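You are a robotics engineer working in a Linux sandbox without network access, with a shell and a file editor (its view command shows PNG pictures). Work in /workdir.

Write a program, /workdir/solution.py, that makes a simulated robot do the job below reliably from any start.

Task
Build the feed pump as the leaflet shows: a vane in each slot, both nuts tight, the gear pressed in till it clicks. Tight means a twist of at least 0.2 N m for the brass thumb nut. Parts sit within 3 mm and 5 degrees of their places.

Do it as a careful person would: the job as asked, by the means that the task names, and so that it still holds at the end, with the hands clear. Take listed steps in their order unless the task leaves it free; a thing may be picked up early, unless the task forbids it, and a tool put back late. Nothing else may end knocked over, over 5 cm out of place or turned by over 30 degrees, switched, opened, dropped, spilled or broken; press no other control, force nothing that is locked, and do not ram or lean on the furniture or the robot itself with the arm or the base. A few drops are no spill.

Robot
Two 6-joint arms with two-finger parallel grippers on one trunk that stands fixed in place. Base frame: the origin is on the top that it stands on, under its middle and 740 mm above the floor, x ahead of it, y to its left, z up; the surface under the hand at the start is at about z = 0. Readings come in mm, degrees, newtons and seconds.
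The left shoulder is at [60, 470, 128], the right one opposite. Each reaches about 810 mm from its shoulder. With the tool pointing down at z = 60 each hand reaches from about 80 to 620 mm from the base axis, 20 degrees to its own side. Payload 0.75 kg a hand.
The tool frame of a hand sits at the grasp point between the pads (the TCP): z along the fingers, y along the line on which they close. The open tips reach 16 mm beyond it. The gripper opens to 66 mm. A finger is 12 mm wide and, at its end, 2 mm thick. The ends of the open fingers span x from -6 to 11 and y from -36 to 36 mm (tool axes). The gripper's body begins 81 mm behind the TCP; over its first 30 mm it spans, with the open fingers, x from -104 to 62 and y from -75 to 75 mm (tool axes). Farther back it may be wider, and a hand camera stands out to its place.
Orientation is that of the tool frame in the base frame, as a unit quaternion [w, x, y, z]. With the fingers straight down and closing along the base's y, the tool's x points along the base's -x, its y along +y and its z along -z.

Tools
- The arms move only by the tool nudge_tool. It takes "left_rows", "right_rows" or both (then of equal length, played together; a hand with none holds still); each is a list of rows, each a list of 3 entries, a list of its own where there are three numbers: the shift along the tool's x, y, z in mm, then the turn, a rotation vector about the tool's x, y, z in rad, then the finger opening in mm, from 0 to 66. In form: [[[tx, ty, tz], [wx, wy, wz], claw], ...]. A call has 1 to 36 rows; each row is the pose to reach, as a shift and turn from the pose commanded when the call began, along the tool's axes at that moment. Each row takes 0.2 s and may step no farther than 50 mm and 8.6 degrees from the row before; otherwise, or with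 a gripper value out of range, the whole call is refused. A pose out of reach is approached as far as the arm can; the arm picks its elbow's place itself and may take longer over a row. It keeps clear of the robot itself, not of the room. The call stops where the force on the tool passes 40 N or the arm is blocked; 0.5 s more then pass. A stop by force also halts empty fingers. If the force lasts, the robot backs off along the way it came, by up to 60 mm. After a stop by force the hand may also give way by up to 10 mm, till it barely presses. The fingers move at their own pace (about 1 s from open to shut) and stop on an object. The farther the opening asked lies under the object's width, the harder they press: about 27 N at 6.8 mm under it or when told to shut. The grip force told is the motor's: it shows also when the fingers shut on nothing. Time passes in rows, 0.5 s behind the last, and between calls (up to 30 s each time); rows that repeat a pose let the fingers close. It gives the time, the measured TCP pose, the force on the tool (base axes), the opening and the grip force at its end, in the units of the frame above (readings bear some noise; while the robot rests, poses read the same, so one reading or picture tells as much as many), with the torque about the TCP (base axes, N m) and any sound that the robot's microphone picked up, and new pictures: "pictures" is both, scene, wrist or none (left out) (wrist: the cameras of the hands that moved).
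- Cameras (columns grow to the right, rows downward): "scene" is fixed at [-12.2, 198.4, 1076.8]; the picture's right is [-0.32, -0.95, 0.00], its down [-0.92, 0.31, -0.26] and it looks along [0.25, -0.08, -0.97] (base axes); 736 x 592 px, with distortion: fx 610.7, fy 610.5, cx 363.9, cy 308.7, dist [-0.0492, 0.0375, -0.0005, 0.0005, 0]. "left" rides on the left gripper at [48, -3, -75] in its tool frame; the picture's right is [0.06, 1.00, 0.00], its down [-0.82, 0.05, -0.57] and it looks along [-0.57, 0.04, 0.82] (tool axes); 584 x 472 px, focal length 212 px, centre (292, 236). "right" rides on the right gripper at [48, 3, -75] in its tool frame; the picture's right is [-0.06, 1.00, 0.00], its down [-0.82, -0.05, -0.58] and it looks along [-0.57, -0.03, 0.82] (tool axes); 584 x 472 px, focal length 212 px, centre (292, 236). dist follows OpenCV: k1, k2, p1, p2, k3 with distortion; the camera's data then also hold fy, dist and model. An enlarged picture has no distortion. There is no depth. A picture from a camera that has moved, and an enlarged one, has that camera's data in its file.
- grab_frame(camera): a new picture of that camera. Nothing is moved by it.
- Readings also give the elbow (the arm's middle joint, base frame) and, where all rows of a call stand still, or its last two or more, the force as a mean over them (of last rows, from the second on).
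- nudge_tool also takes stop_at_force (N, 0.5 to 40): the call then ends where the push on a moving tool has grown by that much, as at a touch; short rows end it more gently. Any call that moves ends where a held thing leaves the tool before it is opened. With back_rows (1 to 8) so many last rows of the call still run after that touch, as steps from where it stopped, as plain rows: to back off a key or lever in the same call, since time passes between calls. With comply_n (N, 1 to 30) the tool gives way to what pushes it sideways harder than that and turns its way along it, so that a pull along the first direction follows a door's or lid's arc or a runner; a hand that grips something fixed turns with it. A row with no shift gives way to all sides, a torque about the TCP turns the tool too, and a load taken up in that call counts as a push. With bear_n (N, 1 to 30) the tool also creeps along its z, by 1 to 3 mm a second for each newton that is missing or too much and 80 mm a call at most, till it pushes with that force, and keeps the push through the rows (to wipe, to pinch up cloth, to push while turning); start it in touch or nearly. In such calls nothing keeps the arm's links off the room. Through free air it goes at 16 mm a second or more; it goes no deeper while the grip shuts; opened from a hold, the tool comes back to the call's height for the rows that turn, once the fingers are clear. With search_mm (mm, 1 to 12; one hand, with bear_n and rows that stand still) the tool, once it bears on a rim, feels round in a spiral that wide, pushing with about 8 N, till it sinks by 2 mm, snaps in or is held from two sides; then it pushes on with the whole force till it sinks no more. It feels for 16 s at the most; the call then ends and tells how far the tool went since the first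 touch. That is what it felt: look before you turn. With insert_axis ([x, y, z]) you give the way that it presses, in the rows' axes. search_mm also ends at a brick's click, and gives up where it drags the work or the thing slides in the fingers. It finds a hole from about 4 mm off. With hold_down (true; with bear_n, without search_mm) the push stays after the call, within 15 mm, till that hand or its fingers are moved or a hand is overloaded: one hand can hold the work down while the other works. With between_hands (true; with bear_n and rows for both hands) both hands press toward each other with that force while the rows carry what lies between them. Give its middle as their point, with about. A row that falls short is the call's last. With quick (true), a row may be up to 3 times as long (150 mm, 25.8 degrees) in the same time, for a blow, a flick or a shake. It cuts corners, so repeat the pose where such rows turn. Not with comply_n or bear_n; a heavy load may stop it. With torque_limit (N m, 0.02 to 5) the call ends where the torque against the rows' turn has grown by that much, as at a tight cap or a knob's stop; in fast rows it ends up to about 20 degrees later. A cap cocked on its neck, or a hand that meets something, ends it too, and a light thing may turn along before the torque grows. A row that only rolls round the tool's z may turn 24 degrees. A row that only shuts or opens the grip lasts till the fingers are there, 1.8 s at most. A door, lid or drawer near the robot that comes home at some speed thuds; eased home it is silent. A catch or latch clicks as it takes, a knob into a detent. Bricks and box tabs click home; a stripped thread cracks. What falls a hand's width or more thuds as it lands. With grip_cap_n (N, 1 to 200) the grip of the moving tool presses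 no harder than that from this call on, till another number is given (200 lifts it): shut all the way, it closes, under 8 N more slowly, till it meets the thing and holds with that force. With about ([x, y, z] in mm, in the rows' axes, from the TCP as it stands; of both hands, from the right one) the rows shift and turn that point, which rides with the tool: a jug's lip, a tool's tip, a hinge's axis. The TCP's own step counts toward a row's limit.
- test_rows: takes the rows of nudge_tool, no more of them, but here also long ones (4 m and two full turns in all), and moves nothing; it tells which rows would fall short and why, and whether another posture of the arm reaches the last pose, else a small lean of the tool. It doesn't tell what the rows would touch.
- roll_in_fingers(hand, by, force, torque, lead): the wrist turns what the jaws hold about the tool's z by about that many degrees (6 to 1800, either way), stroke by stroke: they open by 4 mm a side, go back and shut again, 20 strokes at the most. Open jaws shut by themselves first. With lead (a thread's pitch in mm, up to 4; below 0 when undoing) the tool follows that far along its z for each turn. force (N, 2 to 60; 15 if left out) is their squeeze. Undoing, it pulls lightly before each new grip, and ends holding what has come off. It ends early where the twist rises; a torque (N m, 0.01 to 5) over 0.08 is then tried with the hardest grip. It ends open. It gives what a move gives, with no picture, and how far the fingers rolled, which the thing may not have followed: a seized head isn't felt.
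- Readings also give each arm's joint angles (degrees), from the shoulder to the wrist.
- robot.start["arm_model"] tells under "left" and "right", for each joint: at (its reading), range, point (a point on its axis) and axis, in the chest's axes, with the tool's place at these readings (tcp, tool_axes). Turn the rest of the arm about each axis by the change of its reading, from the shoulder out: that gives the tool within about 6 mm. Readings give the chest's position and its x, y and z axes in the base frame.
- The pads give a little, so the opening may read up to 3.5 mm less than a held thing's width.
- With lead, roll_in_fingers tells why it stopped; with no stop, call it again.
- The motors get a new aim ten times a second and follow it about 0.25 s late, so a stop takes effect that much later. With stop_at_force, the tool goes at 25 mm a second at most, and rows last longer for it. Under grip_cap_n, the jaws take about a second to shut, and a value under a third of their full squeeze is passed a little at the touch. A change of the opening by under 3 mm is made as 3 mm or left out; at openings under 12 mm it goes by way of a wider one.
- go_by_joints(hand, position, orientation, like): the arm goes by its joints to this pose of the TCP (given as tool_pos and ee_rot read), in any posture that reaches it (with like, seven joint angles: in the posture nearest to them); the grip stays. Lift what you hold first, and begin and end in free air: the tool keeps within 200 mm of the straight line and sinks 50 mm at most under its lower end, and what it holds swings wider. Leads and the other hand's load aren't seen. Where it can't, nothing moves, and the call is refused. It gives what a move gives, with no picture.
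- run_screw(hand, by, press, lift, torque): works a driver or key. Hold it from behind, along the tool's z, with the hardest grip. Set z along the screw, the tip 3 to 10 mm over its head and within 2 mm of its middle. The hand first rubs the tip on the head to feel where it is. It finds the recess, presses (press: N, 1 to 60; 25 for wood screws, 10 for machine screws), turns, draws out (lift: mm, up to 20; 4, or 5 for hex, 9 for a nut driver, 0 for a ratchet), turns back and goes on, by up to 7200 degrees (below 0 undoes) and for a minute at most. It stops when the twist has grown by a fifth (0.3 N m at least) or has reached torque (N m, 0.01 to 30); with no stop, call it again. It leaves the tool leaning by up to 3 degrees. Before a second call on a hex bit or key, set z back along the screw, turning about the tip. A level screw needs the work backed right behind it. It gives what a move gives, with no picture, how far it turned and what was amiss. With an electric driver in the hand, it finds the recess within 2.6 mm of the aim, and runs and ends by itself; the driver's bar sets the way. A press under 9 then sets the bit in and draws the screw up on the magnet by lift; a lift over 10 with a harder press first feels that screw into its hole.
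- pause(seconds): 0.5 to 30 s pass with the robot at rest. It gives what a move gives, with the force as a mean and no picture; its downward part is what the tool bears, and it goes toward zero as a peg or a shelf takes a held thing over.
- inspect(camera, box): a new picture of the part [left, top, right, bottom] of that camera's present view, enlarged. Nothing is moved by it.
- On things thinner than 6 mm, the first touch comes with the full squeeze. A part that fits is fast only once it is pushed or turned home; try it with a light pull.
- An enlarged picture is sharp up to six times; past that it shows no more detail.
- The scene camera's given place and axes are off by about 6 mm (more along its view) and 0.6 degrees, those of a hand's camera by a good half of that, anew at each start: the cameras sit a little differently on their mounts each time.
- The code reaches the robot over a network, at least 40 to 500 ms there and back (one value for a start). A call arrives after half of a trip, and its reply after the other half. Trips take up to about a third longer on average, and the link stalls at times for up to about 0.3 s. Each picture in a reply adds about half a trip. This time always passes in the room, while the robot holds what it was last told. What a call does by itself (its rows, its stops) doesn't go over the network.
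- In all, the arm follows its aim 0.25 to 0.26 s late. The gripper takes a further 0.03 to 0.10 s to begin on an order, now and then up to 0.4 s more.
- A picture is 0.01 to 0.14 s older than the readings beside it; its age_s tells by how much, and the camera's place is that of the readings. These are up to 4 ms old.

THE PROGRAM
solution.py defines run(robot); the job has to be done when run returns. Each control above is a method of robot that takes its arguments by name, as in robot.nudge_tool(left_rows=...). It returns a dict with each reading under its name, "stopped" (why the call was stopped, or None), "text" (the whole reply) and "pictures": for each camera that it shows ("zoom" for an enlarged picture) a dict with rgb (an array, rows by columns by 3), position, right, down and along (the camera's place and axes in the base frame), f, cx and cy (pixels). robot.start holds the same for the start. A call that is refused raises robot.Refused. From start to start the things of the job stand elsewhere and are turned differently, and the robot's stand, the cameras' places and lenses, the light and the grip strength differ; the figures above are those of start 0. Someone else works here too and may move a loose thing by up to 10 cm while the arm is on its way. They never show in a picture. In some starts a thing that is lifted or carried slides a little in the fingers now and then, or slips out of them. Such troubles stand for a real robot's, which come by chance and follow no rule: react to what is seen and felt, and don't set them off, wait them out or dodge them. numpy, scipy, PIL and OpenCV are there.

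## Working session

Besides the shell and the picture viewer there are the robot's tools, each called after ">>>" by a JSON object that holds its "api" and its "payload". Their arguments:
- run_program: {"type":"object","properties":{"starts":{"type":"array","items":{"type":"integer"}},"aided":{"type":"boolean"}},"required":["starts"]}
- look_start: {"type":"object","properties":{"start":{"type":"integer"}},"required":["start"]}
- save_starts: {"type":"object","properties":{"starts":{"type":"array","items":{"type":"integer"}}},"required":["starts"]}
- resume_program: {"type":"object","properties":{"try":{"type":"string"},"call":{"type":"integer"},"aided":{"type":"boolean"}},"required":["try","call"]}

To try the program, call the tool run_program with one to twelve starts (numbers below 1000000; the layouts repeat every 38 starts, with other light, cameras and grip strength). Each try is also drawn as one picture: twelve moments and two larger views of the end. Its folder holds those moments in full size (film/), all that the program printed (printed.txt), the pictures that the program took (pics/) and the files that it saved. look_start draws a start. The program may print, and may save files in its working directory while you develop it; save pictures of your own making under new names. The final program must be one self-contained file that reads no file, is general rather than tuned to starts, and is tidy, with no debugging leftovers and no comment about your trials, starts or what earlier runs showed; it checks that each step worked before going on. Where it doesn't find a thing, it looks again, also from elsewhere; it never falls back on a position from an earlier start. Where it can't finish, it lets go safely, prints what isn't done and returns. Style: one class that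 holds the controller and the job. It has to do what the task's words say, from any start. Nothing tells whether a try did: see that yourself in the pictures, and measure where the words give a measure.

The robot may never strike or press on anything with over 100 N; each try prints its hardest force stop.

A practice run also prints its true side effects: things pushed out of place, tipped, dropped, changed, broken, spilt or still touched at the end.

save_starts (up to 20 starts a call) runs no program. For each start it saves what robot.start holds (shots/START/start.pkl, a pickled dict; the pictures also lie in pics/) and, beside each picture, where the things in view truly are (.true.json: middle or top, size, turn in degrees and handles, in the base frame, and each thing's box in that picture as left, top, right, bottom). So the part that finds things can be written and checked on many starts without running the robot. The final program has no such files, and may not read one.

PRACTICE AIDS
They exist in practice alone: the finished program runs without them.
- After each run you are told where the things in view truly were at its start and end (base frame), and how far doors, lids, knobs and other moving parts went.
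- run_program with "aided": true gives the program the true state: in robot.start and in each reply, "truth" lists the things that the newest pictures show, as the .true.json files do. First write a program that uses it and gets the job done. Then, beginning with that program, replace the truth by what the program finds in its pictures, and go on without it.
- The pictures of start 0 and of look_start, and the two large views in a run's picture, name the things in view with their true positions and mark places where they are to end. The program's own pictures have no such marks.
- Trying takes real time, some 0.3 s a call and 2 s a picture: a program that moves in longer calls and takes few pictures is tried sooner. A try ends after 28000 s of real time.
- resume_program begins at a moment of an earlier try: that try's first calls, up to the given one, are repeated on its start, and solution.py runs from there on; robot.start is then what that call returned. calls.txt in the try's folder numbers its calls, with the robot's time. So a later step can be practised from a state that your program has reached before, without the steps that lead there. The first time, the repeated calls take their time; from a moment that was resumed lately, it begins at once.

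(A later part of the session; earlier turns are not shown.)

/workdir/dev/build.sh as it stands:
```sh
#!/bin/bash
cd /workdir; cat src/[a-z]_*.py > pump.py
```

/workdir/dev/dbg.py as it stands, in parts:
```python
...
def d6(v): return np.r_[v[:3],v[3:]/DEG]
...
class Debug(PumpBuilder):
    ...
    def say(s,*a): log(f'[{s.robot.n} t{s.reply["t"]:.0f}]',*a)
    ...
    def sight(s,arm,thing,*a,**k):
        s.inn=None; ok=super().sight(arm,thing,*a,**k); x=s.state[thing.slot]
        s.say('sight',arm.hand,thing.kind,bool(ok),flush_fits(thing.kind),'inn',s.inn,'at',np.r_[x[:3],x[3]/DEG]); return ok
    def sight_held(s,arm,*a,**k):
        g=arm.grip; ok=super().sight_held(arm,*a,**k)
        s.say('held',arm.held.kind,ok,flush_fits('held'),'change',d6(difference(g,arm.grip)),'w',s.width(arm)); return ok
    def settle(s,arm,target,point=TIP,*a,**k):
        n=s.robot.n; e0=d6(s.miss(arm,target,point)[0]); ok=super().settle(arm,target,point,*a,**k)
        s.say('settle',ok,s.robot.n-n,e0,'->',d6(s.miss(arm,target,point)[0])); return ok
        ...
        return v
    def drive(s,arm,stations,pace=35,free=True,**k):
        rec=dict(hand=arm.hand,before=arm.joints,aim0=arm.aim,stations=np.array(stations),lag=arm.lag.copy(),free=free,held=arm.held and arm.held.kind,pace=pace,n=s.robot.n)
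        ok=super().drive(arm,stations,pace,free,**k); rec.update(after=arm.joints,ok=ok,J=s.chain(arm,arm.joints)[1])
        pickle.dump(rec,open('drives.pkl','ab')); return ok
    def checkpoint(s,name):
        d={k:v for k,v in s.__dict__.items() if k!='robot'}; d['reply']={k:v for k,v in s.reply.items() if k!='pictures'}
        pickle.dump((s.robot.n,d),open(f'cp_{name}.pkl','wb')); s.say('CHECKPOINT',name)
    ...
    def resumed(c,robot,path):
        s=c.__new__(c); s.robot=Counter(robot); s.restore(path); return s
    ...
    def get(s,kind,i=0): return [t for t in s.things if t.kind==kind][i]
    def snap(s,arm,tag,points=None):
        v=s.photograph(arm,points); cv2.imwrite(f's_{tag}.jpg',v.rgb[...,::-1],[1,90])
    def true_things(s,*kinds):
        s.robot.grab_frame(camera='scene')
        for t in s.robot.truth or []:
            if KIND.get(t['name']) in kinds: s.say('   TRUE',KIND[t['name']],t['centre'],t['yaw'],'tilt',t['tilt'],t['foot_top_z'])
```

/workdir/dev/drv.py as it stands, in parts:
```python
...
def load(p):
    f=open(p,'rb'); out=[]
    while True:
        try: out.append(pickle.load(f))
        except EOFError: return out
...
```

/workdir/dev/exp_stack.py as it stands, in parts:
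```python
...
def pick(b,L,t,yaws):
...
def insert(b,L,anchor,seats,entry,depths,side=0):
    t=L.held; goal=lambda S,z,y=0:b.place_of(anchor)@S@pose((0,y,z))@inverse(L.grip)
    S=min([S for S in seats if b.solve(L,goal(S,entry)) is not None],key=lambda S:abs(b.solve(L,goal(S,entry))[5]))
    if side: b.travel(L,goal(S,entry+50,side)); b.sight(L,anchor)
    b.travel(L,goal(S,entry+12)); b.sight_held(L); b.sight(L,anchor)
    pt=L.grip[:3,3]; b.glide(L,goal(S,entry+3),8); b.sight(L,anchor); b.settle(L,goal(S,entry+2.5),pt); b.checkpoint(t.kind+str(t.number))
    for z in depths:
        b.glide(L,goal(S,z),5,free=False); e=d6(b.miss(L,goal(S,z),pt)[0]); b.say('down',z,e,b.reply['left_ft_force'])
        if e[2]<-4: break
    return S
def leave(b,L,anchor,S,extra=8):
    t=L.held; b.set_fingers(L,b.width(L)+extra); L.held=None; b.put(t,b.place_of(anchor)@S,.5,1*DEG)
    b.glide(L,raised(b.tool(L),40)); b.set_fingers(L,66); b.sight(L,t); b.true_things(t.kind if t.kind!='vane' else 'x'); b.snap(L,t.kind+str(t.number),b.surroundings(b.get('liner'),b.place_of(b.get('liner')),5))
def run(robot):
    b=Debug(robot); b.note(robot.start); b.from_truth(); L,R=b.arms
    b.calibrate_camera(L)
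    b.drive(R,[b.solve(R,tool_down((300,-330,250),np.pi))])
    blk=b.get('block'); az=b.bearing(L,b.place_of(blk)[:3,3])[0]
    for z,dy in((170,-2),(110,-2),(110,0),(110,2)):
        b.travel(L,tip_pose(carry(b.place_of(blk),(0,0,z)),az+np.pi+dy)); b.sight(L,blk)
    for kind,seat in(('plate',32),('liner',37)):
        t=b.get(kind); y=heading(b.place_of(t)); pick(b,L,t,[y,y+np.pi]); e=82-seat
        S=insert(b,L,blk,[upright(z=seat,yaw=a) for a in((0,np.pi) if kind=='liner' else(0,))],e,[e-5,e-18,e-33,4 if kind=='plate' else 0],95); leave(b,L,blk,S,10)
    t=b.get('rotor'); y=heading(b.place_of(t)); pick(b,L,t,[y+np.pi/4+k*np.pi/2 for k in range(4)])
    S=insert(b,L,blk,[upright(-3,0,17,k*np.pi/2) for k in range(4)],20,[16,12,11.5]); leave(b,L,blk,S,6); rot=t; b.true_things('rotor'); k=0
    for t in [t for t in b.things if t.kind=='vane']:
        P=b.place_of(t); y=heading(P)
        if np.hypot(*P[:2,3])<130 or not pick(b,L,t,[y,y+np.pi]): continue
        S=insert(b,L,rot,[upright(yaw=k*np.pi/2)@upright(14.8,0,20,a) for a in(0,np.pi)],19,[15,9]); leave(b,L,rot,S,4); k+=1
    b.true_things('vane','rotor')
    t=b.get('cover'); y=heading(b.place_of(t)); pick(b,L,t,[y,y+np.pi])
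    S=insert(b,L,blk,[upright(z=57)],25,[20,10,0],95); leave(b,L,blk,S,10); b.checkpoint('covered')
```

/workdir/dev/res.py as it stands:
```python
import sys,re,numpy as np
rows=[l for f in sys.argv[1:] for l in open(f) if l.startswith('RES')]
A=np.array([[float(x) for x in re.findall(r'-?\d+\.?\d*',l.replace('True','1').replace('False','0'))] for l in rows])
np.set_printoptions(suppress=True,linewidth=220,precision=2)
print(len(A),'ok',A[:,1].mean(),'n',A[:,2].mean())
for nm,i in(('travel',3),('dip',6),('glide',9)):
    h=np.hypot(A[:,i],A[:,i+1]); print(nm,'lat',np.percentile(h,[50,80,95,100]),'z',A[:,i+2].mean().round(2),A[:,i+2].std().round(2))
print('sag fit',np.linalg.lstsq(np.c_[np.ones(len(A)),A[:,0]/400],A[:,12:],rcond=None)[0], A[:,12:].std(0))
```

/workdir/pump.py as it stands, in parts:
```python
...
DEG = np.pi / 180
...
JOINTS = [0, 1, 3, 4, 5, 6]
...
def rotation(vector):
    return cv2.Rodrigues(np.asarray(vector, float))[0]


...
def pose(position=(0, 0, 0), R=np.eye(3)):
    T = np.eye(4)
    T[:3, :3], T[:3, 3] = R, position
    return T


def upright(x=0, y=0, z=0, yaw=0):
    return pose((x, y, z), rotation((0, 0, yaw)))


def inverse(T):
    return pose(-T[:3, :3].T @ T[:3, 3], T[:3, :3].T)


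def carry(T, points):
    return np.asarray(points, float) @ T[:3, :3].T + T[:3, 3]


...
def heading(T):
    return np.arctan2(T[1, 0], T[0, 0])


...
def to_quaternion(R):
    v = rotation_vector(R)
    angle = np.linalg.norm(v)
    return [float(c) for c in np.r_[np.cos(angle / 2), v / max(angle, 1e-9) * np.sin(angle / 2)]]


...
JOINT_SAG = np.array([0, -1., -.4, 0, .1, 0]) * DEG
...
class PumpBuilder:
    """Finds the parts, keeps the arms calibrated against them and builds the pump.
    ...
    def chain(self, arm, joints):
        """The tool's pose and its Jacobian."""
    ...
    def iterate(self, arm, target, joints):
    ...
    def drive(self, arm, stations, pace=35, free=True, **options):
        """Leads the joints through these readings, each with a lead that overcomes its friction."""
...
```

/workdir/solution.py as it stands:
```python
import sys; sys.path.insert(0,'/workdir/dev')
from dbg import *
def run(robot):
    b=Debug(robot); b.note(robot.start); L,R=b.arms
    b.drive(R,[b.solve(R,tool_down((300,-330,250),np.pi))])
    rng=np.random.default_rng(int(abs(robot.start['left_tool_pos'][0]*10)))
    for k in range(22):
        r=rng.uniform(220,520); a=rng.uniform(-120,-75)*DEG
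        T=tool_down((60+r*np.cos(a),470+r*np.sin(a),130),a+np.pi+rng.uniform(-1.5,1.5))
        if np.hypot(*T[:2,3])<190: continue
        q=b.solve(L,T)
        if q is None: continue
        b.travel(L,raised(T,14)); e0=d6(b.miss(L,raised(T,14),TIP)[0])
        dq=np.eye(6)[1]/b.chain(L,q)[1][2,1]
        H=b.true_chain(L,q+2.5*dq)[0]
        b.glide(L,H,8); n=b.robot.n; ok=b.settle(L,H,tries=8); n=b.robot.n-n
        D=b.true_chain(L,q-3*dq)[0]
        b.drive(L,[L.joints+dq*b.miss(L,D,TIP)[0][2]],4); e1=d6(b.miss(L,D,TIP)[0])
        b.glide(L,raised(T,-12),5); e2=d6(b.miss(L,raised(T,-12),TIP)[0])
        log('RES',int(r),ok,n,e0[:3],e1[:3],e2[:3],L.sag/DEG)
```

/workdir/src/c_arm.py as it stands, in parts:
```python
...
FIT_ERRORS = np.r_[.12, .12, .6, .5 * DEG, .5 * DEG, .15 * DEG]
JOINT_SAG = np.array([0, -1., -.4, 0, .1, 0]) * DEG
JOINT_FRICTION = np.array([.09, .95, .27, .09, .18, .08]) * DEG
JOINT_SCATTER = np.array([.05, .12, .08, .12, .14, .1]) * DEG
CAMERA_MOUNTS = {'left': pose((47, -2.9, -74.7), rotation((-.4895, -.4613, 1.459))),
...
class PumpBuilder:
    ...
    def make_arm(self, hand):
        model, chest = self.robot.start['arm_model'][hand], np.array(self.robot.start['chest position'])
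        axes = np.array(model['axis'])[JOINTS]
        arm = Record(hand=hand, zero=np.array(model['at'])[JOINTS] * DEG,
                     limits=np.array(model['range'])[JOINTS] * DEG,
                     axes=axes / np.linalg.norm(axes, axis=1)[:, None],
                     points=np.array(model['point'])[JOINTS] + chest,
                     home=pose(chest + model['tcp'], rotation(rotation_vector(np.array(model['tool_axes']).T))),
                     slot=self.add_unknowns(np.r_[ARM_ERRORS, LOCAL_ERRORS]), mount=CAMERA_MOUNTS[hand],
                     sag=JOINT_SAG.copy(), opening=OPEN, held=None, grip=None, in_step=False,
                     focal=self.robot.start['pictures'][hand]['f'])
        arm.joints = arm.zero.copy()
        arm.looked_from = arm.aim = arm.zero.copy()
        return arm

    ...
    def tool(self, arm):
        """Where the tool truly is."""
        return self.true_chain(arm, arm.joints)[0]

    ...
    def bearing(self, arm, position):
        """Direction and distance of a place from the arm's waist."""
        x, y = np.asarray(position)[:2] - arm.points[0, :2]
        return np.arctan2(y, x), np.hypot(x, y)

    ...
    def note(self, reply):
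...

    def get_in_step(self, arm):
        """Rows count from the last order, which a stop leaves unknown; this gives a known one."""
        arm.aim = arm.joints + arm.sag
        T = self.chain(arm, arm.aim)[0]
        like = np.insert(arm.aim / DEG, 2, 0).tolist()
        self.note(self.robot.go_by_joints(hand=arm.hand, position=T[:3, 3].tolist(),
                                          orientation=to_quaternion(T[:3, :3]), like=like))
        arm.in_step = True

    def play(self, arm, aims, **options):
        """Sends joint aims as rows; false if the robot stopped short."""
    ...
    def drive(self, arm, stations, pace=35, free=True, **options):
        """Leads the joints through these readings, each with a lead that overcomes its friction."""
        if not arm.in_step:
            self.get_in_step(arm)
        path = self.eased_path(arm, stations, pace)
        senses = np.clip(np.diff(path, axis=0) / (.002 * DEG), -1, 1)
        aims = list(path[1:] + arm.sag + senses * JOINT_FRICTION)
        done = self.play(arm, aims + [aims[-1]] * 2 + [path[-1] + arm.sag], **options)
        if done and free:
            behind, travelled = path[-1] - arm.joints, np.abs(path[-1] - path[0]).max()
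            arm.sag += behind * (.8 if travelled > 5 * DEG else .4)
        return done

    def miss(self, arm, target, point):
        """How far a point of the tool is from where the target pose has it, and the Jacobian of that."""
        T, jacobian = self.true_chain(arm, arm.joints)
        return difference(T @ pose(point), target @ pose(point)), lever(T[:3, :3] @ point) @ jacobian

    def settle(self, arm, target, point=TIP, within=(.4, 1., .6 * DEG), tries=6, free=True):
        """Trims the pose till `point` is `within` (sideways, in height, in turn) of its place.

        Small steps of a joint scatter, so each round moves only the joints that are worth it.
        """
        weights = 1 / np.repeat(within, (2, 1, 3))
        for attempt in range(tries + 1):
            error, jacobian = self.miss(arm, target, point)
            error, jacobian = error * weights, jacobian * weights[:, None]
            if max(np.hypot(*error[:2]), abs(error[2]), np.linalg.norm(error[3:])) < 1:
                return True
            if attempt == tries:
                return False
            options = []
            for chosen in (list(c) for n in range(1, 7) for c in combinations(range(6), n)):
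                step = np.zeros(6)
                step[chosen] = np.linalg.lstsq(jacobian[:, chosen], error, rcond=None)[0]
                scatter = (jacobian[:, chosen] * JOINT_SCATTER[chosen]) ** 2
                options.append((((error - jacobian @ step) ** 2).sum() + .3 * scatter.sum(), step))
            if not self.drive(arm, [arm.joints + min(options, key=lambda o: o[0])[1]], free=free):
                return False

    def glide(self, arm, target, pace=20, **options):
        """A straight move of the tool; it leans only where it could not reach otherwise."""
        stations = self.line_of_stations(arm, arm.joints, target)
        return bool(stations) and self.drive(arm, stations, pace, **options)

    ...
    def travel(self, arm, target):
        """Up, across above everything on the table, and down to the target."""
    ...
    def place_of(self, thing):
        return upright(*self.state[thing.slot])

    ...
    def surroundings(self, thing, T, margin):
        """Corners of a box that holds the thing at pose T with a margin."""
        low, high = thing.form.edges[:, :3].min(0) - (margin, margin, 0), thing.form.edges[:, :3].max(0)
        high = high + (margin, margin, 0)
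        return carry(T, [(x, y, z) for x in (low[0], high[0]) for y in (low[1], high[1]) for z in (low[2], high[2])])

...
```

```bash
cd /workdir; python - <<'E'
import sys; sys.path.insert(0,'dev'); from edit import sub
sub('dev/dbg.py',[(("    def drive(s,arm","    def checkpoint"),"")])
E
cat > dev/mock.py <<'E'
"""kinematic stand-in to smoke test scripts"""
import sys,pickle,runpy,os; sys.path.insert(0,'/workdir')
from pump import *
class Mock:
    class Refused(Exception): pass
    def __init__(s,n):
        s.start=pickle.load(open(f'/workdir/shots/{n}/start.pkl','rb')); s.b=PumpBuilder(Record(start=s.start)); s.r=dict(s.start); s.q={a.hand:a.zero.copy() for a in s.b.arms}
    def _set(s,a,T):
        q=s.b.iterate(a,T,s.q[a.hand]); assert q is not None; s.q[a.hand]=q
    def _reply(s):
        for a in s.b.arms:
            q=s.q[a.hand]-JOINT_SAG; T=s.b.chain(a,q)[0]; h=a.hand
            s.r.update({h+'_tool_pos':T[:3,3].tolist(),h+'_ee_rot':to_quaternion(T[:3,:3]),h+'_joint angles':np.insert(q/DEG,2,0).tolist()})
        return dict(s.r)
    def nudge_tool(s,**k):
        for a in s.b.arms:
            rows=k.get(a.hand+'_rows')
            if rows:
                assert len(rows)<=36; T0=s.b.chain(a,s.q[a.hand])[0]
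                for t,w,c in rows: s._set(a,T0@pose(t,rotation(w))); s.r[a.hand+'_gripper_width']=c
        return s._reply()
    def go_by_joints(s,hand,position,orientation,like):
        s.q[hand]=np.array(like)[JOINTS]*DEG; return s._reply()
    def pause(s,seconds): return s._reply()
if __name__=='__main__':
    os.makedirs('/tmp/mock',exist_ok=True); os.chdir('/tmp/mock'); runpy.run_path('/workdir/solution.py')['run'](Mock(int(sys.argv[1]))); print('mock ok')
E
python dev/mock.py 1
```

```text
mock ok
```

>>> {"api": "run_program", "payload": {"starts": [1,32]}}

```text
start 1: the program ran to its end; ended at 97 s after 52 calls; force stops 0; side effects: none; picture: runs/018_start1/film.png
truly, at the start (base frame, mm): feed pump block middle [300.0, 100.0, 41.0], turned -90.0 degrees; bronze wear plate middle [393.0, 257.0, 15.0], turned -91.0 degrees; pump liner middle [248.0, 299.0, 10.0], turned -87.0 degrees; pump rotor middle [437.0, 132.0, 20.0], turned 56.0 degrees; pump vane middle [434.0, -129.0, 10.0], turned -114.0 degrees; pump vane middle [163.0, -78.0, 10.0], turned -10.0 degrees; pump vane middle [215.0, 9.0, 10.0], turned 50.0 degrees; pump vane middle [48.0, 54.0, 10.0], turned -28.0 degrees; pump cover middle [139.0, 159.0, 5.0], turned 141.0 degrees; brass thumb nut middle [408.0, 3.0, 8.0], turned -41.0 degrees; brass thumb nut middle [233.0, -48.0, 8.0], turned -77.0 degrees; drive gear middle [381.0, 64.0, 21.0], turned -170.0 degrees; shaft rack middle [370.0, -100.0, 13.0], turned -90.0 degrees; vane rack middle [290.0, -100.0, 6.0], turned -90.0 degrees; plate rest middle [393.0, 257.0, 6.0], turned -91.0 degrees; leaflet middle [597.0, 129.0, 133.0], turned -86.0 degrees
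truly, at the end (base frame, mm): feed pump block middle [300.0, 100.0, 41.0], turned -90.0 degrees; bronze wear plate middle [393.0, 257.0, 15.0], turned -91.0 degrees; pump liner middle [248.0, 299.0, 10.0], turned -87.0 degrees; pump rotor middle [437.0, 132.0, 20.0], turned 56.0 degrees; pump vane middle [434.0, -129.0, 10.0], turned -114.0 degrees; pump vane middle [163.0, -78.0, 10.0], turned -10.0 degrees; pump vane middle [215.0, 9.0, 10.0], turned 50.0 degrees; pump vane middle [48.0, 54.0, 10.0], turned -28.0 degrees; pump cover middle [139.0, 159.0, 5.0], turned 141.0 degrees; brass thumb nut middle [408.0, 3.0, 8.0], turned -41.0 degrees; brass thumb nut middle [233.0, -48.0, 8.0], turned -77.0 degrees; drive gear middle [381.0, 64.0, 21.0], turned -170.0 degrees; scrap tray middle [275.0, -515.0, 13.0], turned -90.0 degrees; plate rest middle [393.0, 257.0, 6.0], turned -91.0 degrees; vane rack middle [290.0, -100.0, 6.0], turned -90.0 degrees; shaft rack middle [370.0, -100.0, 13.0], turned -90.0 degrees

start 32: the program ran to its end; ended at 58 s after 27 calls; force stops 0; side effects: none; picture: runs/018_start32/film.png
truly, at the start (base frame, mm): feed pump block middle [91.0, 232.0, 41.0], turned 0.0 degrees; bronze wear plate middle [358.0, 388.0, 15.0], turned -98.0 degrees; pump liner middle [382.0, 220.0, 10.0], turned 89.0 degrees; pump rotor middle [312.0, 75.0, 20.0], turned 167.0 degrees; pump vane middle [204.0, 95.0, 10.0], turned -34.0 degrees; pump vane middle [179.0, -16.0, 10.0], turned -90.0 degrees; pump vane middle [389.0, 18.0, 10.0], turned 105.0 degrees; pump vane middle [332.0, 157.0, 10.0], turned -80.0 degrees; pump cover middle [259.0, 288.0, 5.0], turned -93.0 degrees; brass thumb nut middle [240.0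, 162.0, 8.0], turned 34.0 degrees; brass thumb nut middle [417.0, -101.0, 8.0], turned -33.0 degrees; drive gear middle [237.0, -232.0, 21.0], turned 117.0 degrees; leaflet middle [519.0, -650.0, 133.0], turned -90.0 degrees; scrap tray middle [225.0, -465.0, 13.0], turned -90.0 degrees; plate rest middle [358.0, 388.0, 6.0], turned -98.0 degrees; leaflet middle [569.0, 178.0, 133.0], turned -93.0 degrees
truly, at the end (base frame, mm): feed pump block middle [91.0, 232.0, 41.0], turned 0.0 degrees; bronze wear plate middle [358.0, 388.0, 15.0], turned -98.0 degrees; pump liner middle [382.0, 220.0, 10.0], turned 89.0 degrees; pump rotor middle [312.0, 75.0, 20.0], turned 167.0 degrees; pump vane middle [204.0, 95.0, 10.0], turned -34.0 degrees; pump vane middle [179.0, -16.0, 10.0], turned -90.0 degrees; pump vane middle [389.0, 18.0, 10.0], turned 105.0 degrees; pump vane middle [332.0, 157.0, 10.0], turned -80.0 degrees; pump cover middle [259.0, 288.0, 5.0], turned -93.0 degrees; brass thumb nut middle [240.0, 162.0, 8.0], turned 34.0 degrees; brass thumb nut middle [417.0, -101.0, 8.0], turned -33.0 degrees; drive gear middle [237.0, -232.0, 21.0], turned 117.0 degrees; scrap tray middle [225.0, -465.0, 13.0], turned -90.0 degrees; sooty nozzle middle [225.0, -650.0, 121.0], turned -90.0 degrees; shaft rack middle [320.0, -50.0, 13.0], turned -90.0 degrees; vane rack middle [240.0, -50.0, 6.0], turned -90.0 degrees
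```

```bash
cd /workdir; python dev/res.py runs/018*/log.txt; grep -v STOP runs/018_start1/log.txt | cut -c1-170 | head -24
```

```text
11 ok 1.0 n 2.6363636363636362
travel lat [1.29 1.69 2.86 3.4 ] z 0.09 2.47
dip lat [0.35 0.57 0.62 0.62] z 0.4 0.83
glide lat [0.77 1.35 1.73 1.88] z -0.64 1.07
sag fit [[-0.    0.69 -0.43  0.21 -0.09 -0.21]
 [-0.05 -2.25  0.37 -0.19  0.05  0.24]] [0.05 0.18 0.07 0.05 0.06 0.08]
[9 t19] settle True 4 [-0.25  0.54  0.9  -0.21 -0.09 -0.02] -> [ 0.11 -0.05  0.06 -0.24 -0.06  0.08]
RES 286 True 4 [-0.06  0.21 -3.76] [0.01 0.02 1.67] [-0.22  1.07 -1.91] [ 0.   -0.85 -0.14  0.09 -0.04  0.01]
[15 t30] settle True 2 [ 0.78  0.37 -0.68  0.18 -0.13  0.2 ] -> [ 0.1   0.02 -0.3   0.12 -0.09  0.17]
RES 320 True 2 [-0.01 -1.29  1.97] [ 0.3   0.48 -0.18] [-0.04  1.57 -0.41] [-0.09 -1.06 -0.11  0.07 -0.05 -0.1 ]
[21 t42] settle True 2 [ 0.15  0.99  1.8  -0.41  0.13 -0.06] -> [ 0.24 -0.23 -0.67  0.14  0.09  0.12]
RES 263 True 2 [-0.7  -1.04 -2.08] [-0.19 -0.59  0.97] [-0.1  -0.29 -0.03] [ 0.02 -0.76 -0.19  0.12 -0.04 -0.02]
[30 t57] settle True 5 [-0.01  1.23 -1.31  0.12  0.04 -0.16] -> [ 0.09  0.07  0.1   0.03  0.04 -0.16]
RES 276 True 5 [ 0.21 -1.59  2.37] [-0.21  0.17 -0.3 ] [0.53 1.17 0.7 ] [-0.03 -0.98 -0.23  0.14  0.06 -0.13]
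[38 t71] settle True 4 [-0.75  3.13 -0.33  0.16 -0.03  0.01] -> [-0.12 -0.19 -0.1   0.09 -0.06 -0.39]
RES 262 True 4 [ 0.37 -3.38 -0.2 ] [0.26 0.15 0.1 ] [0.52 0.41 0.38] [-0.09 -0.82 -0.06  0.09 -0.13 -0.14]
[45 t85] settle True 3 [ 0.88  2.57 -0.98  0.19 -0.05 -0.09] -> [ 0.06 -0.37 -0.03  0.05 -0.11  0.29]
RES 279 True 3 [-1.4  -1.86  2.99] [ 0.09  0.34 -0.98] [ 0.49 -0.6   0.3 ] [ 0.04 -0.79 -0.24  0.05 -0.    0.11]
[50 t94] settle True 1 [-0.06 -0.07  1.28 -0.45  0.03 -0.55] -> [-0.08 -0.33 -0.31 -0.1   0.06 -0.11]
RES 241 True 1 [ 0.07  0.31 -2.33] [ 0.05 -0.44  1.15] [ 0.09  0.57 -1.99] [-0.08 -0.51 -0.12  0.16 -0.11 -0.08]
```

```bash
cd /workdir; sed -i 's/rng.uniform(-120,-75)/rng.uniform(-70,-40)/; s/rng.uniform(220,520)/rng.uniform(170,540)/; s/range(22)/range(36)/' solution.py; python dev/mock.py 1
```

```text
mock ok
```

>>> {"api": "run_program", "payload": {"starts": [1,32]}}

```text
start 1: the program ran to its end; ended at 513 s after 278 calls; force stops 0; side effects: none; picture: runs/019_start1/film.png
truly, at the start (base frame, mm): feed pump block middle [300.0, 100.0, 41.0], turned -90.0 degrees; bronze wear plate middle [393.0, 257.0, 15.0], turned -91.0 degrees; pump liner middle [248.0, 299.0, 10.0], turned -87.0 degrees; pump rotor middle [437.0, 132.0, 20.0], turned 56.0 degrees; pump vane middle [434.0, -129.0, 10.0], turned -114.0 degrees; pump vane middle [163.0, -78.0, 10.0], turned -10.0 degrees; pump vane middle [215.0, 9.0, 10.0], turned 50.0 degrees; pump vane middle [48.0, 54.0, 10.0], turned -28.0 degrees; pump cover middle [139.0, 159.0, 5.0], turned 141.0 degrees; brass thumb nut middle [408.0, 3.0, 8.0], turned -41.0 degrees; brass thumb nut middle [233.0, -48.0, 8.0], turned -77.0 degrees; drive gear middle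 [381.0, 64.0, 21.0], turned -170.0 degrees; shaft rack middle [370.0, -100.0, 13.0], turned -90.0 degrees; vane rack middle [290.0, -100.0, 6.0], turned -90.0 degrees; plate rest middle [393.0, 257.0, 6.0], turned -91.0 degrees; leaflet middle [597.0, 129.0, 133.0], turned -86.0 degrees
truly, at the end (base frame, mm): feed pump block middle [300.0, 100.0, 41.0], turned -90.0 degrees; bronze wear plate middle [393.0, 257.0, 15.0], turned -91.0 degrees; pump liner middle [248.0, 299.0, 10.0], turned -87.0 degrees; pump rotor middle [437.0, 132.0, 20.0], turned 56.0 degrees; pump vane middle [434.0, -129.0, 10.0], turned -114.0 degrees; pump vane middle [163.0, -78.0, 10.0], turned -10.0 degrees; pump vane middle [215.0, 9.0, 10.0], turned 50.0 degrees; pump vane middle [48.0, 54.0, 10.0], turned -28.0 degrees; pump cover middle [139.0, 159.0, 5.0], turned 141.0 degrees; brass thumb nut middle [408.0, 3.0, 8.0], turned -41.0 degrees; brass thumb nut middle [233.0, -48.0, 8.0], turned -77.0 degrees; drive gear middle [381.0, 64.0, 21.0], turned -170.0 degrees; plate rest middle [393.0, 257.0, 6.0], turned -91.0 degrees; scrap tray middle [275.0, -515.0, 13.0], turned -90.0 degrees; vane rack middle [290.0, -100.0, 6.0], turned -90.0 degrees; shaft rack middle [370.0, -100.0, 13.0], turned -90.0 degrees

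start 32: the program ran to its end; ended at 566 s after 305 calls; force stops 0; side effects: none; picture: runs/019_start32/film.png
truly, at the start (base frame, mm): feed pump block middle [91.0, 232.0, 41.0], turned 0.0 degrees; bronze wear plate middle [358.0, 388.0, 15.0], turned -98.0 degrees; pump liner middle [382.0, 220.0, 10.0], turned 89.0 degrees; pump rotor middle [312.0, 75.0, 20.0], turned 167.0 degrees; pump vane middle [204.0, 95.0, 10.0], turned -34.0 degrees; pump vane middle [179.0, -16.0, 10.0], turned -90.0 degrees; pump vane middle [389.0, 18.0, 10.0], turned 105.0 degrees; pump vane middle [332.0, 157.0, 10.0], turned -80.0 degrees; pump cover middle [259.0, 288.0, 5.0], turned -93.0 degrees; brass thumb nut middle [240.0, 162.0, 8.0], turned 34.0 degrees; brass thumb nut middle [417.0, -101.0, 8.0], turned -33.0 degrees; drive gear middle [237.0, -232.0, 21.0], turned 117.0 degrees; leaflet middle [519.0, -650.0, 133.0], turned -90.0 degrees; scrap tray middle [225.0, -465.0, 13.0], turned -90.0 degrees; plate rest middle [358.0, 388.0, 6.0], turned -98.0 degrees; leaflet middle [569.0, 178.0, 133.0], turned -93.0 degrees
truly, at the end (base frame, mm): feed pump block middle [91.0, 232.0, 41.0], turned 0.0 degrees; bronze wear plate middle [358.0, 388.0, 15.0], turned -98.0 degrees; pump liner middle [382.0, 220.0, 10.0], turned 89.0 degrees; pump rotor middle [312.0, 75.0, 20.0], turned 167.0 degrees; pump vane middle [204.0, 95.0, 10.0], turned -34.0 degrees; pump vane middle [179.0, -16.0, 10.0], turned -90.0 degrees; pump vane middle [389.0, 18.0, 10.0], turned 105.0 degrees; pump vane middle [332.0, 157.0, 10.0], turned -80.0 degrees; pump cover middle [259.0, 288.0, 5.0], turned -93.0 degrees; brass thumb nut middle [240.0, 162.0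, 8.0], turned 34.0 degrees; brass thumb nut middle [417.0, -101.0, 8.0], turned -33.0 degrees; drive gear middle [237.0, -232.0, 21.0], turned 117.0 degrees; shaft rack middle [320.0, -50.0, 13.0], turned -90.0 degrees; leaflet middle [569.0, 178.0, 133.0], turned -93.0 degrees; vane rack middle [240.0, -50.0, 6.0], turned -90.0 degrees; plate rest middle [358.0, 388.0, 6.0], turned -98.0 degrees
```

```bash
cd /workdir; python dev/res.py runs/019*/log.txt; grep -h RES runs/019_start*/log.txt | sort -k2 -n | cut -c1-170 | awk 'NR%3==0'
```

```text
72 ok 0.8055555555555556 n 4.013888888888889
travel lat [1.21 1.79 2.34 2.55] z 0.47 3.77
dip lat [0.42 0.61 0.8  0.91] z -0.03 1.47
glide lat [0.71 1.1  1.52 1.93] z -0.58 1.28
sag fit [[ 0.06  0.04 -0.04  0.01 -0.19  0.1 ]
 [-0.06 -1.09 -0.22  0.01  0.16 -0.08]] [0.09 0.3  0.11 0.06 0.1  0.12]
RES 197 True 3 [-0.79 -0.21 -2.01] [-0.31 -0.07  1.48] [-0.1   1.27 -2.17] [-0.05 -0.27 -0.19  0.03 -0.18 -0.09]
RES 217 False 8 [-0.67  0.12 -3.98] [ 0.21 -0.52  1.1 ] [-0.54  0.59 -2.27] [ 0.12 -0.36 -0.33 -0.05  0.06  0.08]
RES 230 False 8 [-0.59  0.37 -4.77] [0.51 0.05 0.85] [-0.92  0.48 -2.66] [ 0.15 -0.52 -0.07 -0.   -0.19  0.27]
RES 241 True 1 [-0.66  0.73 -2.69] [ 0.5  -0.46  1.73] [ 0.28  0.5  -1.29] [ 0.06 -0.45 -0.13  0.03 -0.15  0.1 ]
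RES 252 True 5 [-0.36  0.9  -3.77] [ 0.06  0.04 -0.18] [-0.37 -0.04  0.39] [-0.07 -0.8  -0.18  0.06 -0.03  0.06]
RES 261 True 0 [-0.16  0.71 -1.97] [ 0.04 -0.64  0.91] [-0.07 -0.08 -0.4 ] [-0.06 -0.71 -0.08 -0.05 -0.28  0.07]
RES 293 True 3 [ 0.02  0.23 -1.6 ] [-0.29  0.1   0.91] [-0.27  0.99  1.28] [-0.05 -0.85 -0.33 -0.01  0.05  0.08]
RES 300 True 7 [ 1.9  -1.36  3.6 ] [0.13 0.07 0.83] [0.02 0.47 0.42] [ 0.08 -0.99 -0.06  0.01 -0.12  0.26]
RES 307 False 8 [-0.43  0.03 -3.36] [-0.08  0.34  0.8 ] [-0.58  0.23 -0.18] [ 0.14 -0.97 -0.18  0.06  0.04  0.21]
RES 319 True 3 [ 1.24 -1.77  2.81] [-0.03  0.17 -0.1 ] [ 0.09  0.7  -0.9 ] [ 0.04 -1.01 -0.25  0.05  0.06 -0.06]
RES 331 True 1 [ 0.35 -1.53  2.19] [ 0.37  0.5  -0.46] [ 0.26  1.54 -1.38] [ 0.04 -1.12 -0.21  0.01  0.03 -0.03]
RES 343 True 2 [ 0.07  1.16 -3.76] [ 0.29 -0.36  0.62] [-0.32 -0.34 -0.18] [ 0.07 -1.1  -0.17  0.02 -0.    0.15]
RES 352 True 3 [-1.07 -0.49 -0.79] [ 0.19 -0.17  0.48] [ 0.11  0.59 -0.49] [-0.07 -0.92 -0.37  0.09  0.08 -0.08]
RES 376 True 2 [-0.19  0.52 -0.62] [-0.22 -0.47 -0.01] [-0.49  0.53 -2.99] [-0.08 -0.79 -0.23  0.01 -0.15 -0.02]
RES 382 True 1 [-0.34 -0.13 -1.97] [ 0.72 -0.38  0.98] [-0.91 -0.21  0.69] [ 0.06 -1.17 -0.18  0.04 -0.01  0.1 ]
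RES 408 False 8 [ 1.6  -0.72  3.  ] [ 0.57  0.12 -1.5 ] [-0.46  0.21 -1.  ] [-0.18 -1.08 -0.18  0.16 -0.16 -0.34]
RES 425 True 3 [ 0.95 -1.4   7.35] [-0.02 -0.27 -0.78] [-0.43  0.49 -0.39] [ 0.04 -1.21 -0.12 -0.04 -0.2   0.09]
RES 450 True 5 [0.23 2.06 1.3 ] [-0.56 -0.05 -0.1 ] [-0.1   0.75  0.41] [-0.08 -1.14 -0.49  0.03  0.09  0.04]
RES 461 True 4 [ 1.48 -1.96  6.06] [-0.16  0.59 -1.01] [0.15 0.73 0.91] [-0.12 -1.09 -0.33 -0.01 -0.03  0.01]
RES 467 True 7 [ 1.07 -0.68  2.18] [-0.1  -0.35  0.89] [-0.57  0.43 -1.1 ] [-0.02 -1.07 -0.33  0.15 -0.02  0.16]
RES 482 True 5 [ 1.36 -1.26  2.29] [-0.43  0.28 -2.07] [-0.39  1.07 -1.7 ] [ 0.05 -1.24 -0.45  0.05  0.1  -0.07]
RES 484 True 2 [ 1.35 -0.65  4.28] [ 0.18 -0.13 -0.29] [-0.73 -0.25  0.89] [ 0.02 -1.26 -0.19  0.02 -0.01  0.16]
RES 517 True 8 [-0.32 -1.36 -0.01] [ 0.21 -0.36 -3.27] [ 0.55  1.12 -3.27] [-0.08 -1.48 -0.32 -0.01  0.02 -0.  ]
RES 539 True 7 [-0.08 -1.91  5.49] [ 0.46 -0.72 -2.91] [0.3  0.52 3.38] [-0.03 -1.48 -0.25  0.09 -0.12  0.04]
```

```bash
cd /workdir; python - <<'E'
import sys; sys.path.insert(0,'dev'); from edit import sub
sub('src/c_arm.py',[
(("JOINT_SAG =","JOINT_SCATTER"),'''JOINT_SAG = np.array([(0, 0, -.05, 0, -.15, 0), (0, -1.07, -.2, 0, .1, 0)]) * DEG
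JOINT_FRICTION = np.array([(.09, .42, .22, .09, .18, .08), (0, .57, .06, 0, 0, 0)]) * DEG
'''),
("sag=JOINT_SAG.copy()","drift=np.zeros(6)"),
("arm.aim = arm.joints + arm.sag\n","arm.aim = self.aim_for(arm, arm.joints)\n"),
("    def get_in_step(",'''    def aim_for(self, arm, joints, senses=0):
        """The aim that holds these readings against gravity, and friction if the joints are to move."""
        load = np.array([1, self.bearing(arm, self.chain(arm, joints)[0][:3, 3])[1] / 400])
        return joints + arm.drift + load @ JOINT_SAG + senses * (load @ JOINT_FRICTION)

    def get_in_step('''),
(("        aims = list(path[1:]","        return done"),'''        aims = [self.aim_for(arm, joints, sense) for joints, sense in zip(path[1:], senses)]
        done = self.play(arm, aims + [aims[-1]] * 2 + [self.aim_for(arm, path[-1])], **options)
        if done and free:
            arm.drift += .35 * np.clip(path[-1] - arm.joints, -.7 * DEG, .7 * DEG)
'''),
("within=(.4, 1., .6 * DEG)","within=(.4, 1.3, .6 * DEG)"),
])
sub('dev/mock.py',[("-JOINT_SAG","-JOINT_SAG.sum(0)")])
E
bash dev/build.sh
python - <<'E'
s=open('/workdir/dev/exp_stack.py').read()
s=s[:s.index("    for t in [t for t in b.things if t.kind=='vane']")]+'''    t=b.get('cover'); y=heading(b.place_of(t)); pick(b,L,t,[y,y+np.pi])
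    S=insert(b,L,blk,[upright(z=57)],25,[20,10,0],95); leave(b,L,blk,S,10); b.checkpoint('covered')
    t=min([t for t in b.things if t.kind=='nut'],key=lambda t:b.bearing(L,b.place_of(t)[:3,3])[1]); a=b.bearing(L,b.place_of(t)[:3,3])[0]; pick(b,L,t,[a+np.pi])
    b.checkpoint('nutheld')
'''
open('/workdir/solution.py','w').write(s)
E
```

```text
(no output)
```

>>> {"api": "run_program", "payload": {"starts": [70], "aided": true}}

```text
start 70: the program ran to its end; ended at 256 s after 129 calls; force stops 0; side effects: vp nut0 is still touched; picture: runs/020_start70/film.png
truly, at the start (base frame, mm): feed pump block middle [91.0, 232.0, 41.0], turned 0.0 degrees; bronze wear plate middle [358.0, 388.0, 15.0], turned -98.0 degrees; pump liner middle [382.0, 220.0, 10.0], turned 89.0 degrees; pump rotor middle [312.0, 75.0, 20.0], turned 167.0 degrees; pump vane middle [204.0, 95.0, 10.0], turned -34.0 degrees; pump vane middle [389.0, 18.0, 10.0], turned 105.0 degrees; pump vane middle [332.0, 157.0, 10.0], turned -80.0 degrees; pump cover middle [259.0, 288.0, 5.0], turned -93.0 degrees; brass thumb nut middle [240.0, 162.0, 8.0], turned 34.0 degrees; brass thumb nut middle [417.0, -101.0, 8.0], turned -33.0 degrees; drive gear middle [237.0, -232.0, 21.0], turned 117.0 degrees; leaflet middle [519.0, -650.0, 133.0], turned -90.0 degrees; scrap tray middle [225.0, -465.0, 13.0], turned -90.0 degrees; sooty nozzle middle [225.0, -650.0, 121.0], turned -90.0 degrees; plate rest middle [358.0, 388.0, 6.0], turned -98.0 degrees; leaflet middle [569.0, 178.0, 133.0], turned -93.0 degrees
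truly, at the end (base frame, mm): feed pump block middle [91.0, 232.0, 41.0], turned 0.0 degrees; bronze wear plate middle [91.0, 232.0, 35.0], turned 0.0 degrees; pump liner middle [91.0, 231.0, 47.0], turned 180.0 degrees; pump rotor middle [87.0, 232.0, 37.0], turned 180.0 degrees; pump vane middle [204.0, 95.0, 10.0], turned -34.0 degrees; pump vane middle [389.0, 18.0, 10.0], turned 105.0 degrees; pump vane middle [332.0, 157.0, 10.0], turned -80.0 degrees; pump cover middle [90.0, 231.0, 62.0], turned 0.0 degrees; brass thumb nut middle [240.0, 163.0, 47.0], turned 34.0 degrees; brass thumb nut middle [417.0, -101.0, 8.0], turned -33.0 degrees; drive gear middle [237.0, -232.0, 21.0], turned 117.0 degrees; vane rack middle [240.0, -50.0, 6.0], turned -90.0 degrees; shaft rack middle [320.0, -50.0, 13.0], turned -90.0 degrees; plate rest middle [358.0, 387.0, 6.0], turned -98.0 degrees; scrap tray middle [225.0, -465.0, 13.0], turned -90.0 degrees; leaflet middle [569.0, 178.0, 133.0], turned -93.0 degrees
```

```bash
cd /workdir; grep -v "sight" runs/020*/log.txt | cut -c1-170
```

```text
[1 t0] mount left True #1 score 0.93 seen 1.00 [-0.69  2.6   3.5   0.16  0.   -0.15]
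[17 t47] settle True 0 [ 0.   -0.04 -0.09 -0.06 -0.17  0.26] -> [ 0.   -0.04 -0.09 -0.06 -0.17  0.26]
[18 t49] closed 55.6 32.8 [-0.03 -0.17 -0.1   0.04 -0.16 -0.03]
[20 t51] held plate True #8 score 0.81 seen 0.94 change [-0.07 -0.04  0.35 -0.24  0.04  0.03] w 55.6
[24 t62] held plate True #10 score 0.80 seen 0.94 change [ 0.01  0.01 -0.02  0.21  0.01  0.02] w 55.6
[28 t68] settle True 1 [ 0.33  0.63  0.36 -0.22  0.03  0.27] -> [-0.06  0.13 -0.36 -0.04 -0.07  0.07]
[28 t68] CHECKPOINT plate1
[29 t70] down 45 [-0.25 -0.36  0.68 -0.05 -0.05  0.09] [-0.4, -0.7, -2.2]
[30 t73] down 32 [-0.28  0.23  0.21 -0.15  0.06  0.07] [0.0, -1.1, -2.2]
[31 t75] down 17 [ 0.18 -0.03  0.15 -0.01 -0.04  0.1 ] [0.2, -1.0, -1.9]
[32 t78] down 4 [-0.09 -0.39  0.28 -0.01 -0.09 -0.26] [0.8, -1.9, -1.8]
[37 t83]    TRUE plate [91.0, 232.0, 35.0] 0.0 tilt 0 [32.0, 37.0]
[44 t100] settle True 1 [-0.63  0.69  0.08  0.01  0.03  0.12] -> [-0.4  -0.05 -0.03 -0.12 -0.07 -0.2 ]
[45 t102] closed 55.9 33.0 [-0.26 -0.08 -0.22 -0.17 -0.12 -0.19]
[47 t104] held liner True #16 score 0.67 seen 0.88 change [ 0.13  0.02  0.   -0.05 -0.29 -0.05] w 55.9
[51 t115] held liner True #18 score 0.63 seen 0.92 change [ 0.11 -0.01  5.93  0.19 -0.43 -0.34] w 55.9
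[59 t128] settle True 5 [-0.01  0.05 -2.    0.2   0.03 -0.22] -> [ 0.27 -0.24 -0.04 -0.29  0.09  0.02]
[59 t128] CHECKPOINT liner2
[60 t130] down 40 [-0.09  0.49 -0.44  0.25 -0.18  0.07] [0.3, 0.9, -5.0]
[61 t132] down 27 [-0.29  0.48 -0.55  0.2  -0.1   0.05] [-0.1, 0.0, -4.3]
[62 t135] down 12 [-0.34  0.83 -0.32  0.05 -0.05  0.05] [-0.2, 1.6, -5.5]
[63 t137] down 0 [-0.74  0.49 -0.81  0.08  0.07  0.03] [0.2, -0.1, -4.5]
[68 t142]    TRUE liner [91.0, 231.0, 47.0] 180.0 tilt 0 [37.0, 57.0]
[74 t156] settle True 0 [-0.32  0.34 -0.83  0.05 -0.05  0.06] -> [-0.32  0.34 -0.83  0.05 -0.05  0.06]
[75 t158] closed 41.0 32.6 [-0.88  0.77 -0.82  0.21  0.11  0.17]
[77 t160] held rotor True #24 score 0.73 seen 0.90 change [-0.34 -0.11  0.82  0.09 -0.63  0.04] w 41.0
[79 t166] held rotor True #25 score 0.72 seen 0.90 change [ 0.41 -0.04 -0.09  0.09  0.46 -0.16] w 41.0
[85 t176] settle True 3 [ 0.03  2.05 -2.92  0.56  0.03  0.12] -> [ 0.07  0.38 -1.04  0.28 -0.23 -0.31]
[85 t176] CHECKPOINT rotor3
[86 t178] down 16 [-0.04  0.21  0.29 -0.02  0.04  0.14] [1.6, -1.5, -1.1]
[87 t180] down 12 [-0.29  0.26  0.22  0.22  0.1  -0.02] [0.8, -1.7, -2.9]
[88 t181] down 11.5 [-0.05 -0.02  0.97 -0.11  0.02  0.02] [0.9, -1.2, -2.9]
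[93 t187]    TRUE rotor [87.0, 232.0, 37.0] 180.0 tilt 0 [17.0, 56.0]
[95 t187]    TRUE rotor [87.0, 232.0, 37.0] 180.0 tilt 0 [17.0, 56.0]
[102 t205] settle True 2 [-1.32  1.45 -0.73  0.17  0.17  0.04] -> [-0.58 -0.37 -0.09  0.01  0.04  0.03]
[103 t207] closed 55.4 32.4 [-0.46 -0.28 -0.09  0.    0.05 -0.17]
[105 t210] held cover True #31 score 0.68 seen 0.94 change [ 0.19  0.01  0.05 -0.26  0.   -0.2 ] w 55.4
[109 t220] held cover True #33 score 0.69 seen 0.94 change [-0.03  0.07  0.01 -0.29 -0.06  0.05] w 55.4
[112 t224] settle True 0 [ 0.12  0.11 -0.4  -0.15 -0.07  0.11] -> [ 0.12  0.11 -0.4  -0.15 -0.07  0.11]
[112 t224] CHECKPOINT cover7
[113 t226] down 20 [ 0.27  0.14 -0.07  0.07  0.09  0.1 ] [0.1, -1.4, -2.1]
[114 t229] down 10 [ 0.03 -0.21  0.09 -0.01 -0.11 -0.16] [0.0, -1.7, -1.4]
[115 t231] down 0 [-0.24  0.56 -0.3   0.09  0.07  0.03] [1.3, -1.3, -0.2]
[120 t237]    TRUE cover [90.0, 231.0, 62.0] 0.0 tilt 0 [57.0, 67.0]
[121 t237] CHECKPOINT covered
[126 t250] settle True 0 [-0.52  0.02 -0.62 -0.06  0.05 -0.04] -> [-0.52  0.02 -0.62 -0.06  0.05 -0.04]
[127 t252] closed 24.6 33.0 [-0.22  0.23 -0.62 -0.02 -0.01 -0.01]
[129 t255] held nut True #39 score 0.82 seen 0.86 change [-0.47 -0.    0.81 -0.04  0.06 -0.  ] w 24.6
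[129 t255] CHECKPOINT nutheld
```

```bash
cd /workdir; cat > solution.py <<'E'
import sys; sys.path.insert(0,'/workdir/dev')
from dbg import *
def run(robot):
    b=Debug.resumed(robot,'/workdir/runs/020_start70/cp_nutheld.pkl'); L,R=b.arms; blk=b.get('block'); t=L.held
    b.say('grip',L.grip[:3,3])
    P=carry(b.place_of(blk),(37,0,0)); az=b.bearing(L,P)[0]
    off=heading(b.tool(L))-heading(b.tool(L)@L.grip)
    goal=lambda z:upright(*carry(b.place_of(blk),(37,0,z)),az+np.pi-off)@inverse(L.grip)
    b.travel(L,goal(100)); b.sight_held(L); b.sight(L,blk); b.sight(L,b.get('cover')); pt=L.grip[:3,3]
    b.glide(L,goal(86),8); b.sight(L,blk); b.settle(L,goal(85),pt)
    for z in (81,79,77,75,73):
        b.glide(L,goal(z),4,free=False); e=d6(b.miss(L,goal(z),pt)[0]); b.say('down',z,e,b.reply['left_ft_force'])
        if e[2]<-2.5: break
    b.snap(L,'on',b.surroundings(blk,b.place_of(blk),0)); b.true_things('nut'); b.checkpoint('nuton')
    for k in range(5):
        r=b.note(b.robot.roll_in_fingers(hand='left',by=360,force=15,torque=.3,lead=1.25)); b.say(r['text'].replace('\n',' | ')[:900]); b.say(carry(b.tool(L),pt),L.joints/DEG); b.true_things('nut')
        b.snap(L,f'r{k}',b.surroundings(t,goal(75)@L.grip,25))
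E
```

```text
(no output)
```

>>> {"api": "resume_program", "payload": {"try": "020_start70", "call": 129, "aided": true}}

```text
start 70: the program ran to its end; ended at 435 s after 29 calls; force stops 0; side effects: none; picture: runs/021_start70/film.png
truly, at the start (base frame, mm): feed pump block middle [91.0, 232.0, 41.0], turned 0.0 degrees; bronze wear plate middle [358.0, 388.0, 15.0], turned -98.0 degrees; pump liner middle [382.0, 220.0, 10.0], turned 89.0 degrees; pump rotor middle [312.0, 75.0, 20.0], turned 167.0 degrees; pump vane middle [204.0, 95.0, 10.0], turned -34.0 degrees; pump vane middle [389.0, 18.0, 10.0], turned 105.0 degrees; pump vane middle [332.0, 157.0, 10.0], turned -80.0 degrees; pump cover middle [259.0, 288.0, 5.0], turned -93.0 degrees; brass thumb nut middle [240.0, 162.0, 8.0], turned 34.0 degrees; brass thumb nut middle [417.0, -101.0, 8.0], turned -33.0 degrees; drive gear middle [237.0, -232.0, 21.0], turned 117.0 degrees; leaflet middle [519.0, -650.0, 133.0], turned -90.0 degrees; scrap tray middle [225.0, -465.0, 13.0], turned -90.0 degrees; sooty nozzle middle [225.0, -650.0, 121.0], turned -90.0 degrees; plate rest middle [358.0, 388.0, 6.0], turned -98.0 degrees; leaflet middle [569.0, 178.0, 133.0], turned -93.0 degrees
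truly, at the end (base frame, mm): feed pump block middle [91.0, 232.0, 41.0], turned 0.0 degrees; bronze wear plate middle [91.0, 232.0, 35.0], turned 0.0 degrees; pump liner middle [91.0, 231.0, 47.0], turned 180.0 degrees; pump rotor middle [87.0, 232.0, 37.0], turned 180.0 degrees; pump vane middle [204.0, 95.0, 10.0], turned -34.0 degrees; pump vane middle [389.0, 18.0, 10.0], turned 105.0 degrees; pump vane middle [332.0, 157.0, 10.0], turned -80.0 degrees; pump cover middle [90.0, 231.0, 62.0], turned 0.0 degrees; brass thumb nut middle [128.0, 231.0, 76.0], turned 36.0 degrees; brass thumb nut middle [417.0, -101.0, 8.0], turned -33.0 degrees; drive gear middle [237.0, -232.0, 21.0], turned 117.0 degrees; scrap tray middle [225.0, -465.0, 13.0], turned -90.0 degrees; plate rest middle [358.0, 387.0, 6.0], turned -98.0 degrees; vane rack middle [240.0, -50.0, 6.0], turned -90.0 degrees; shaft rack middle [320.0, -50.0, 13.0], turned -90.0 degrees; leaflet middle [519.0, -650.0, 133.0], turned -90.0 degrees
```

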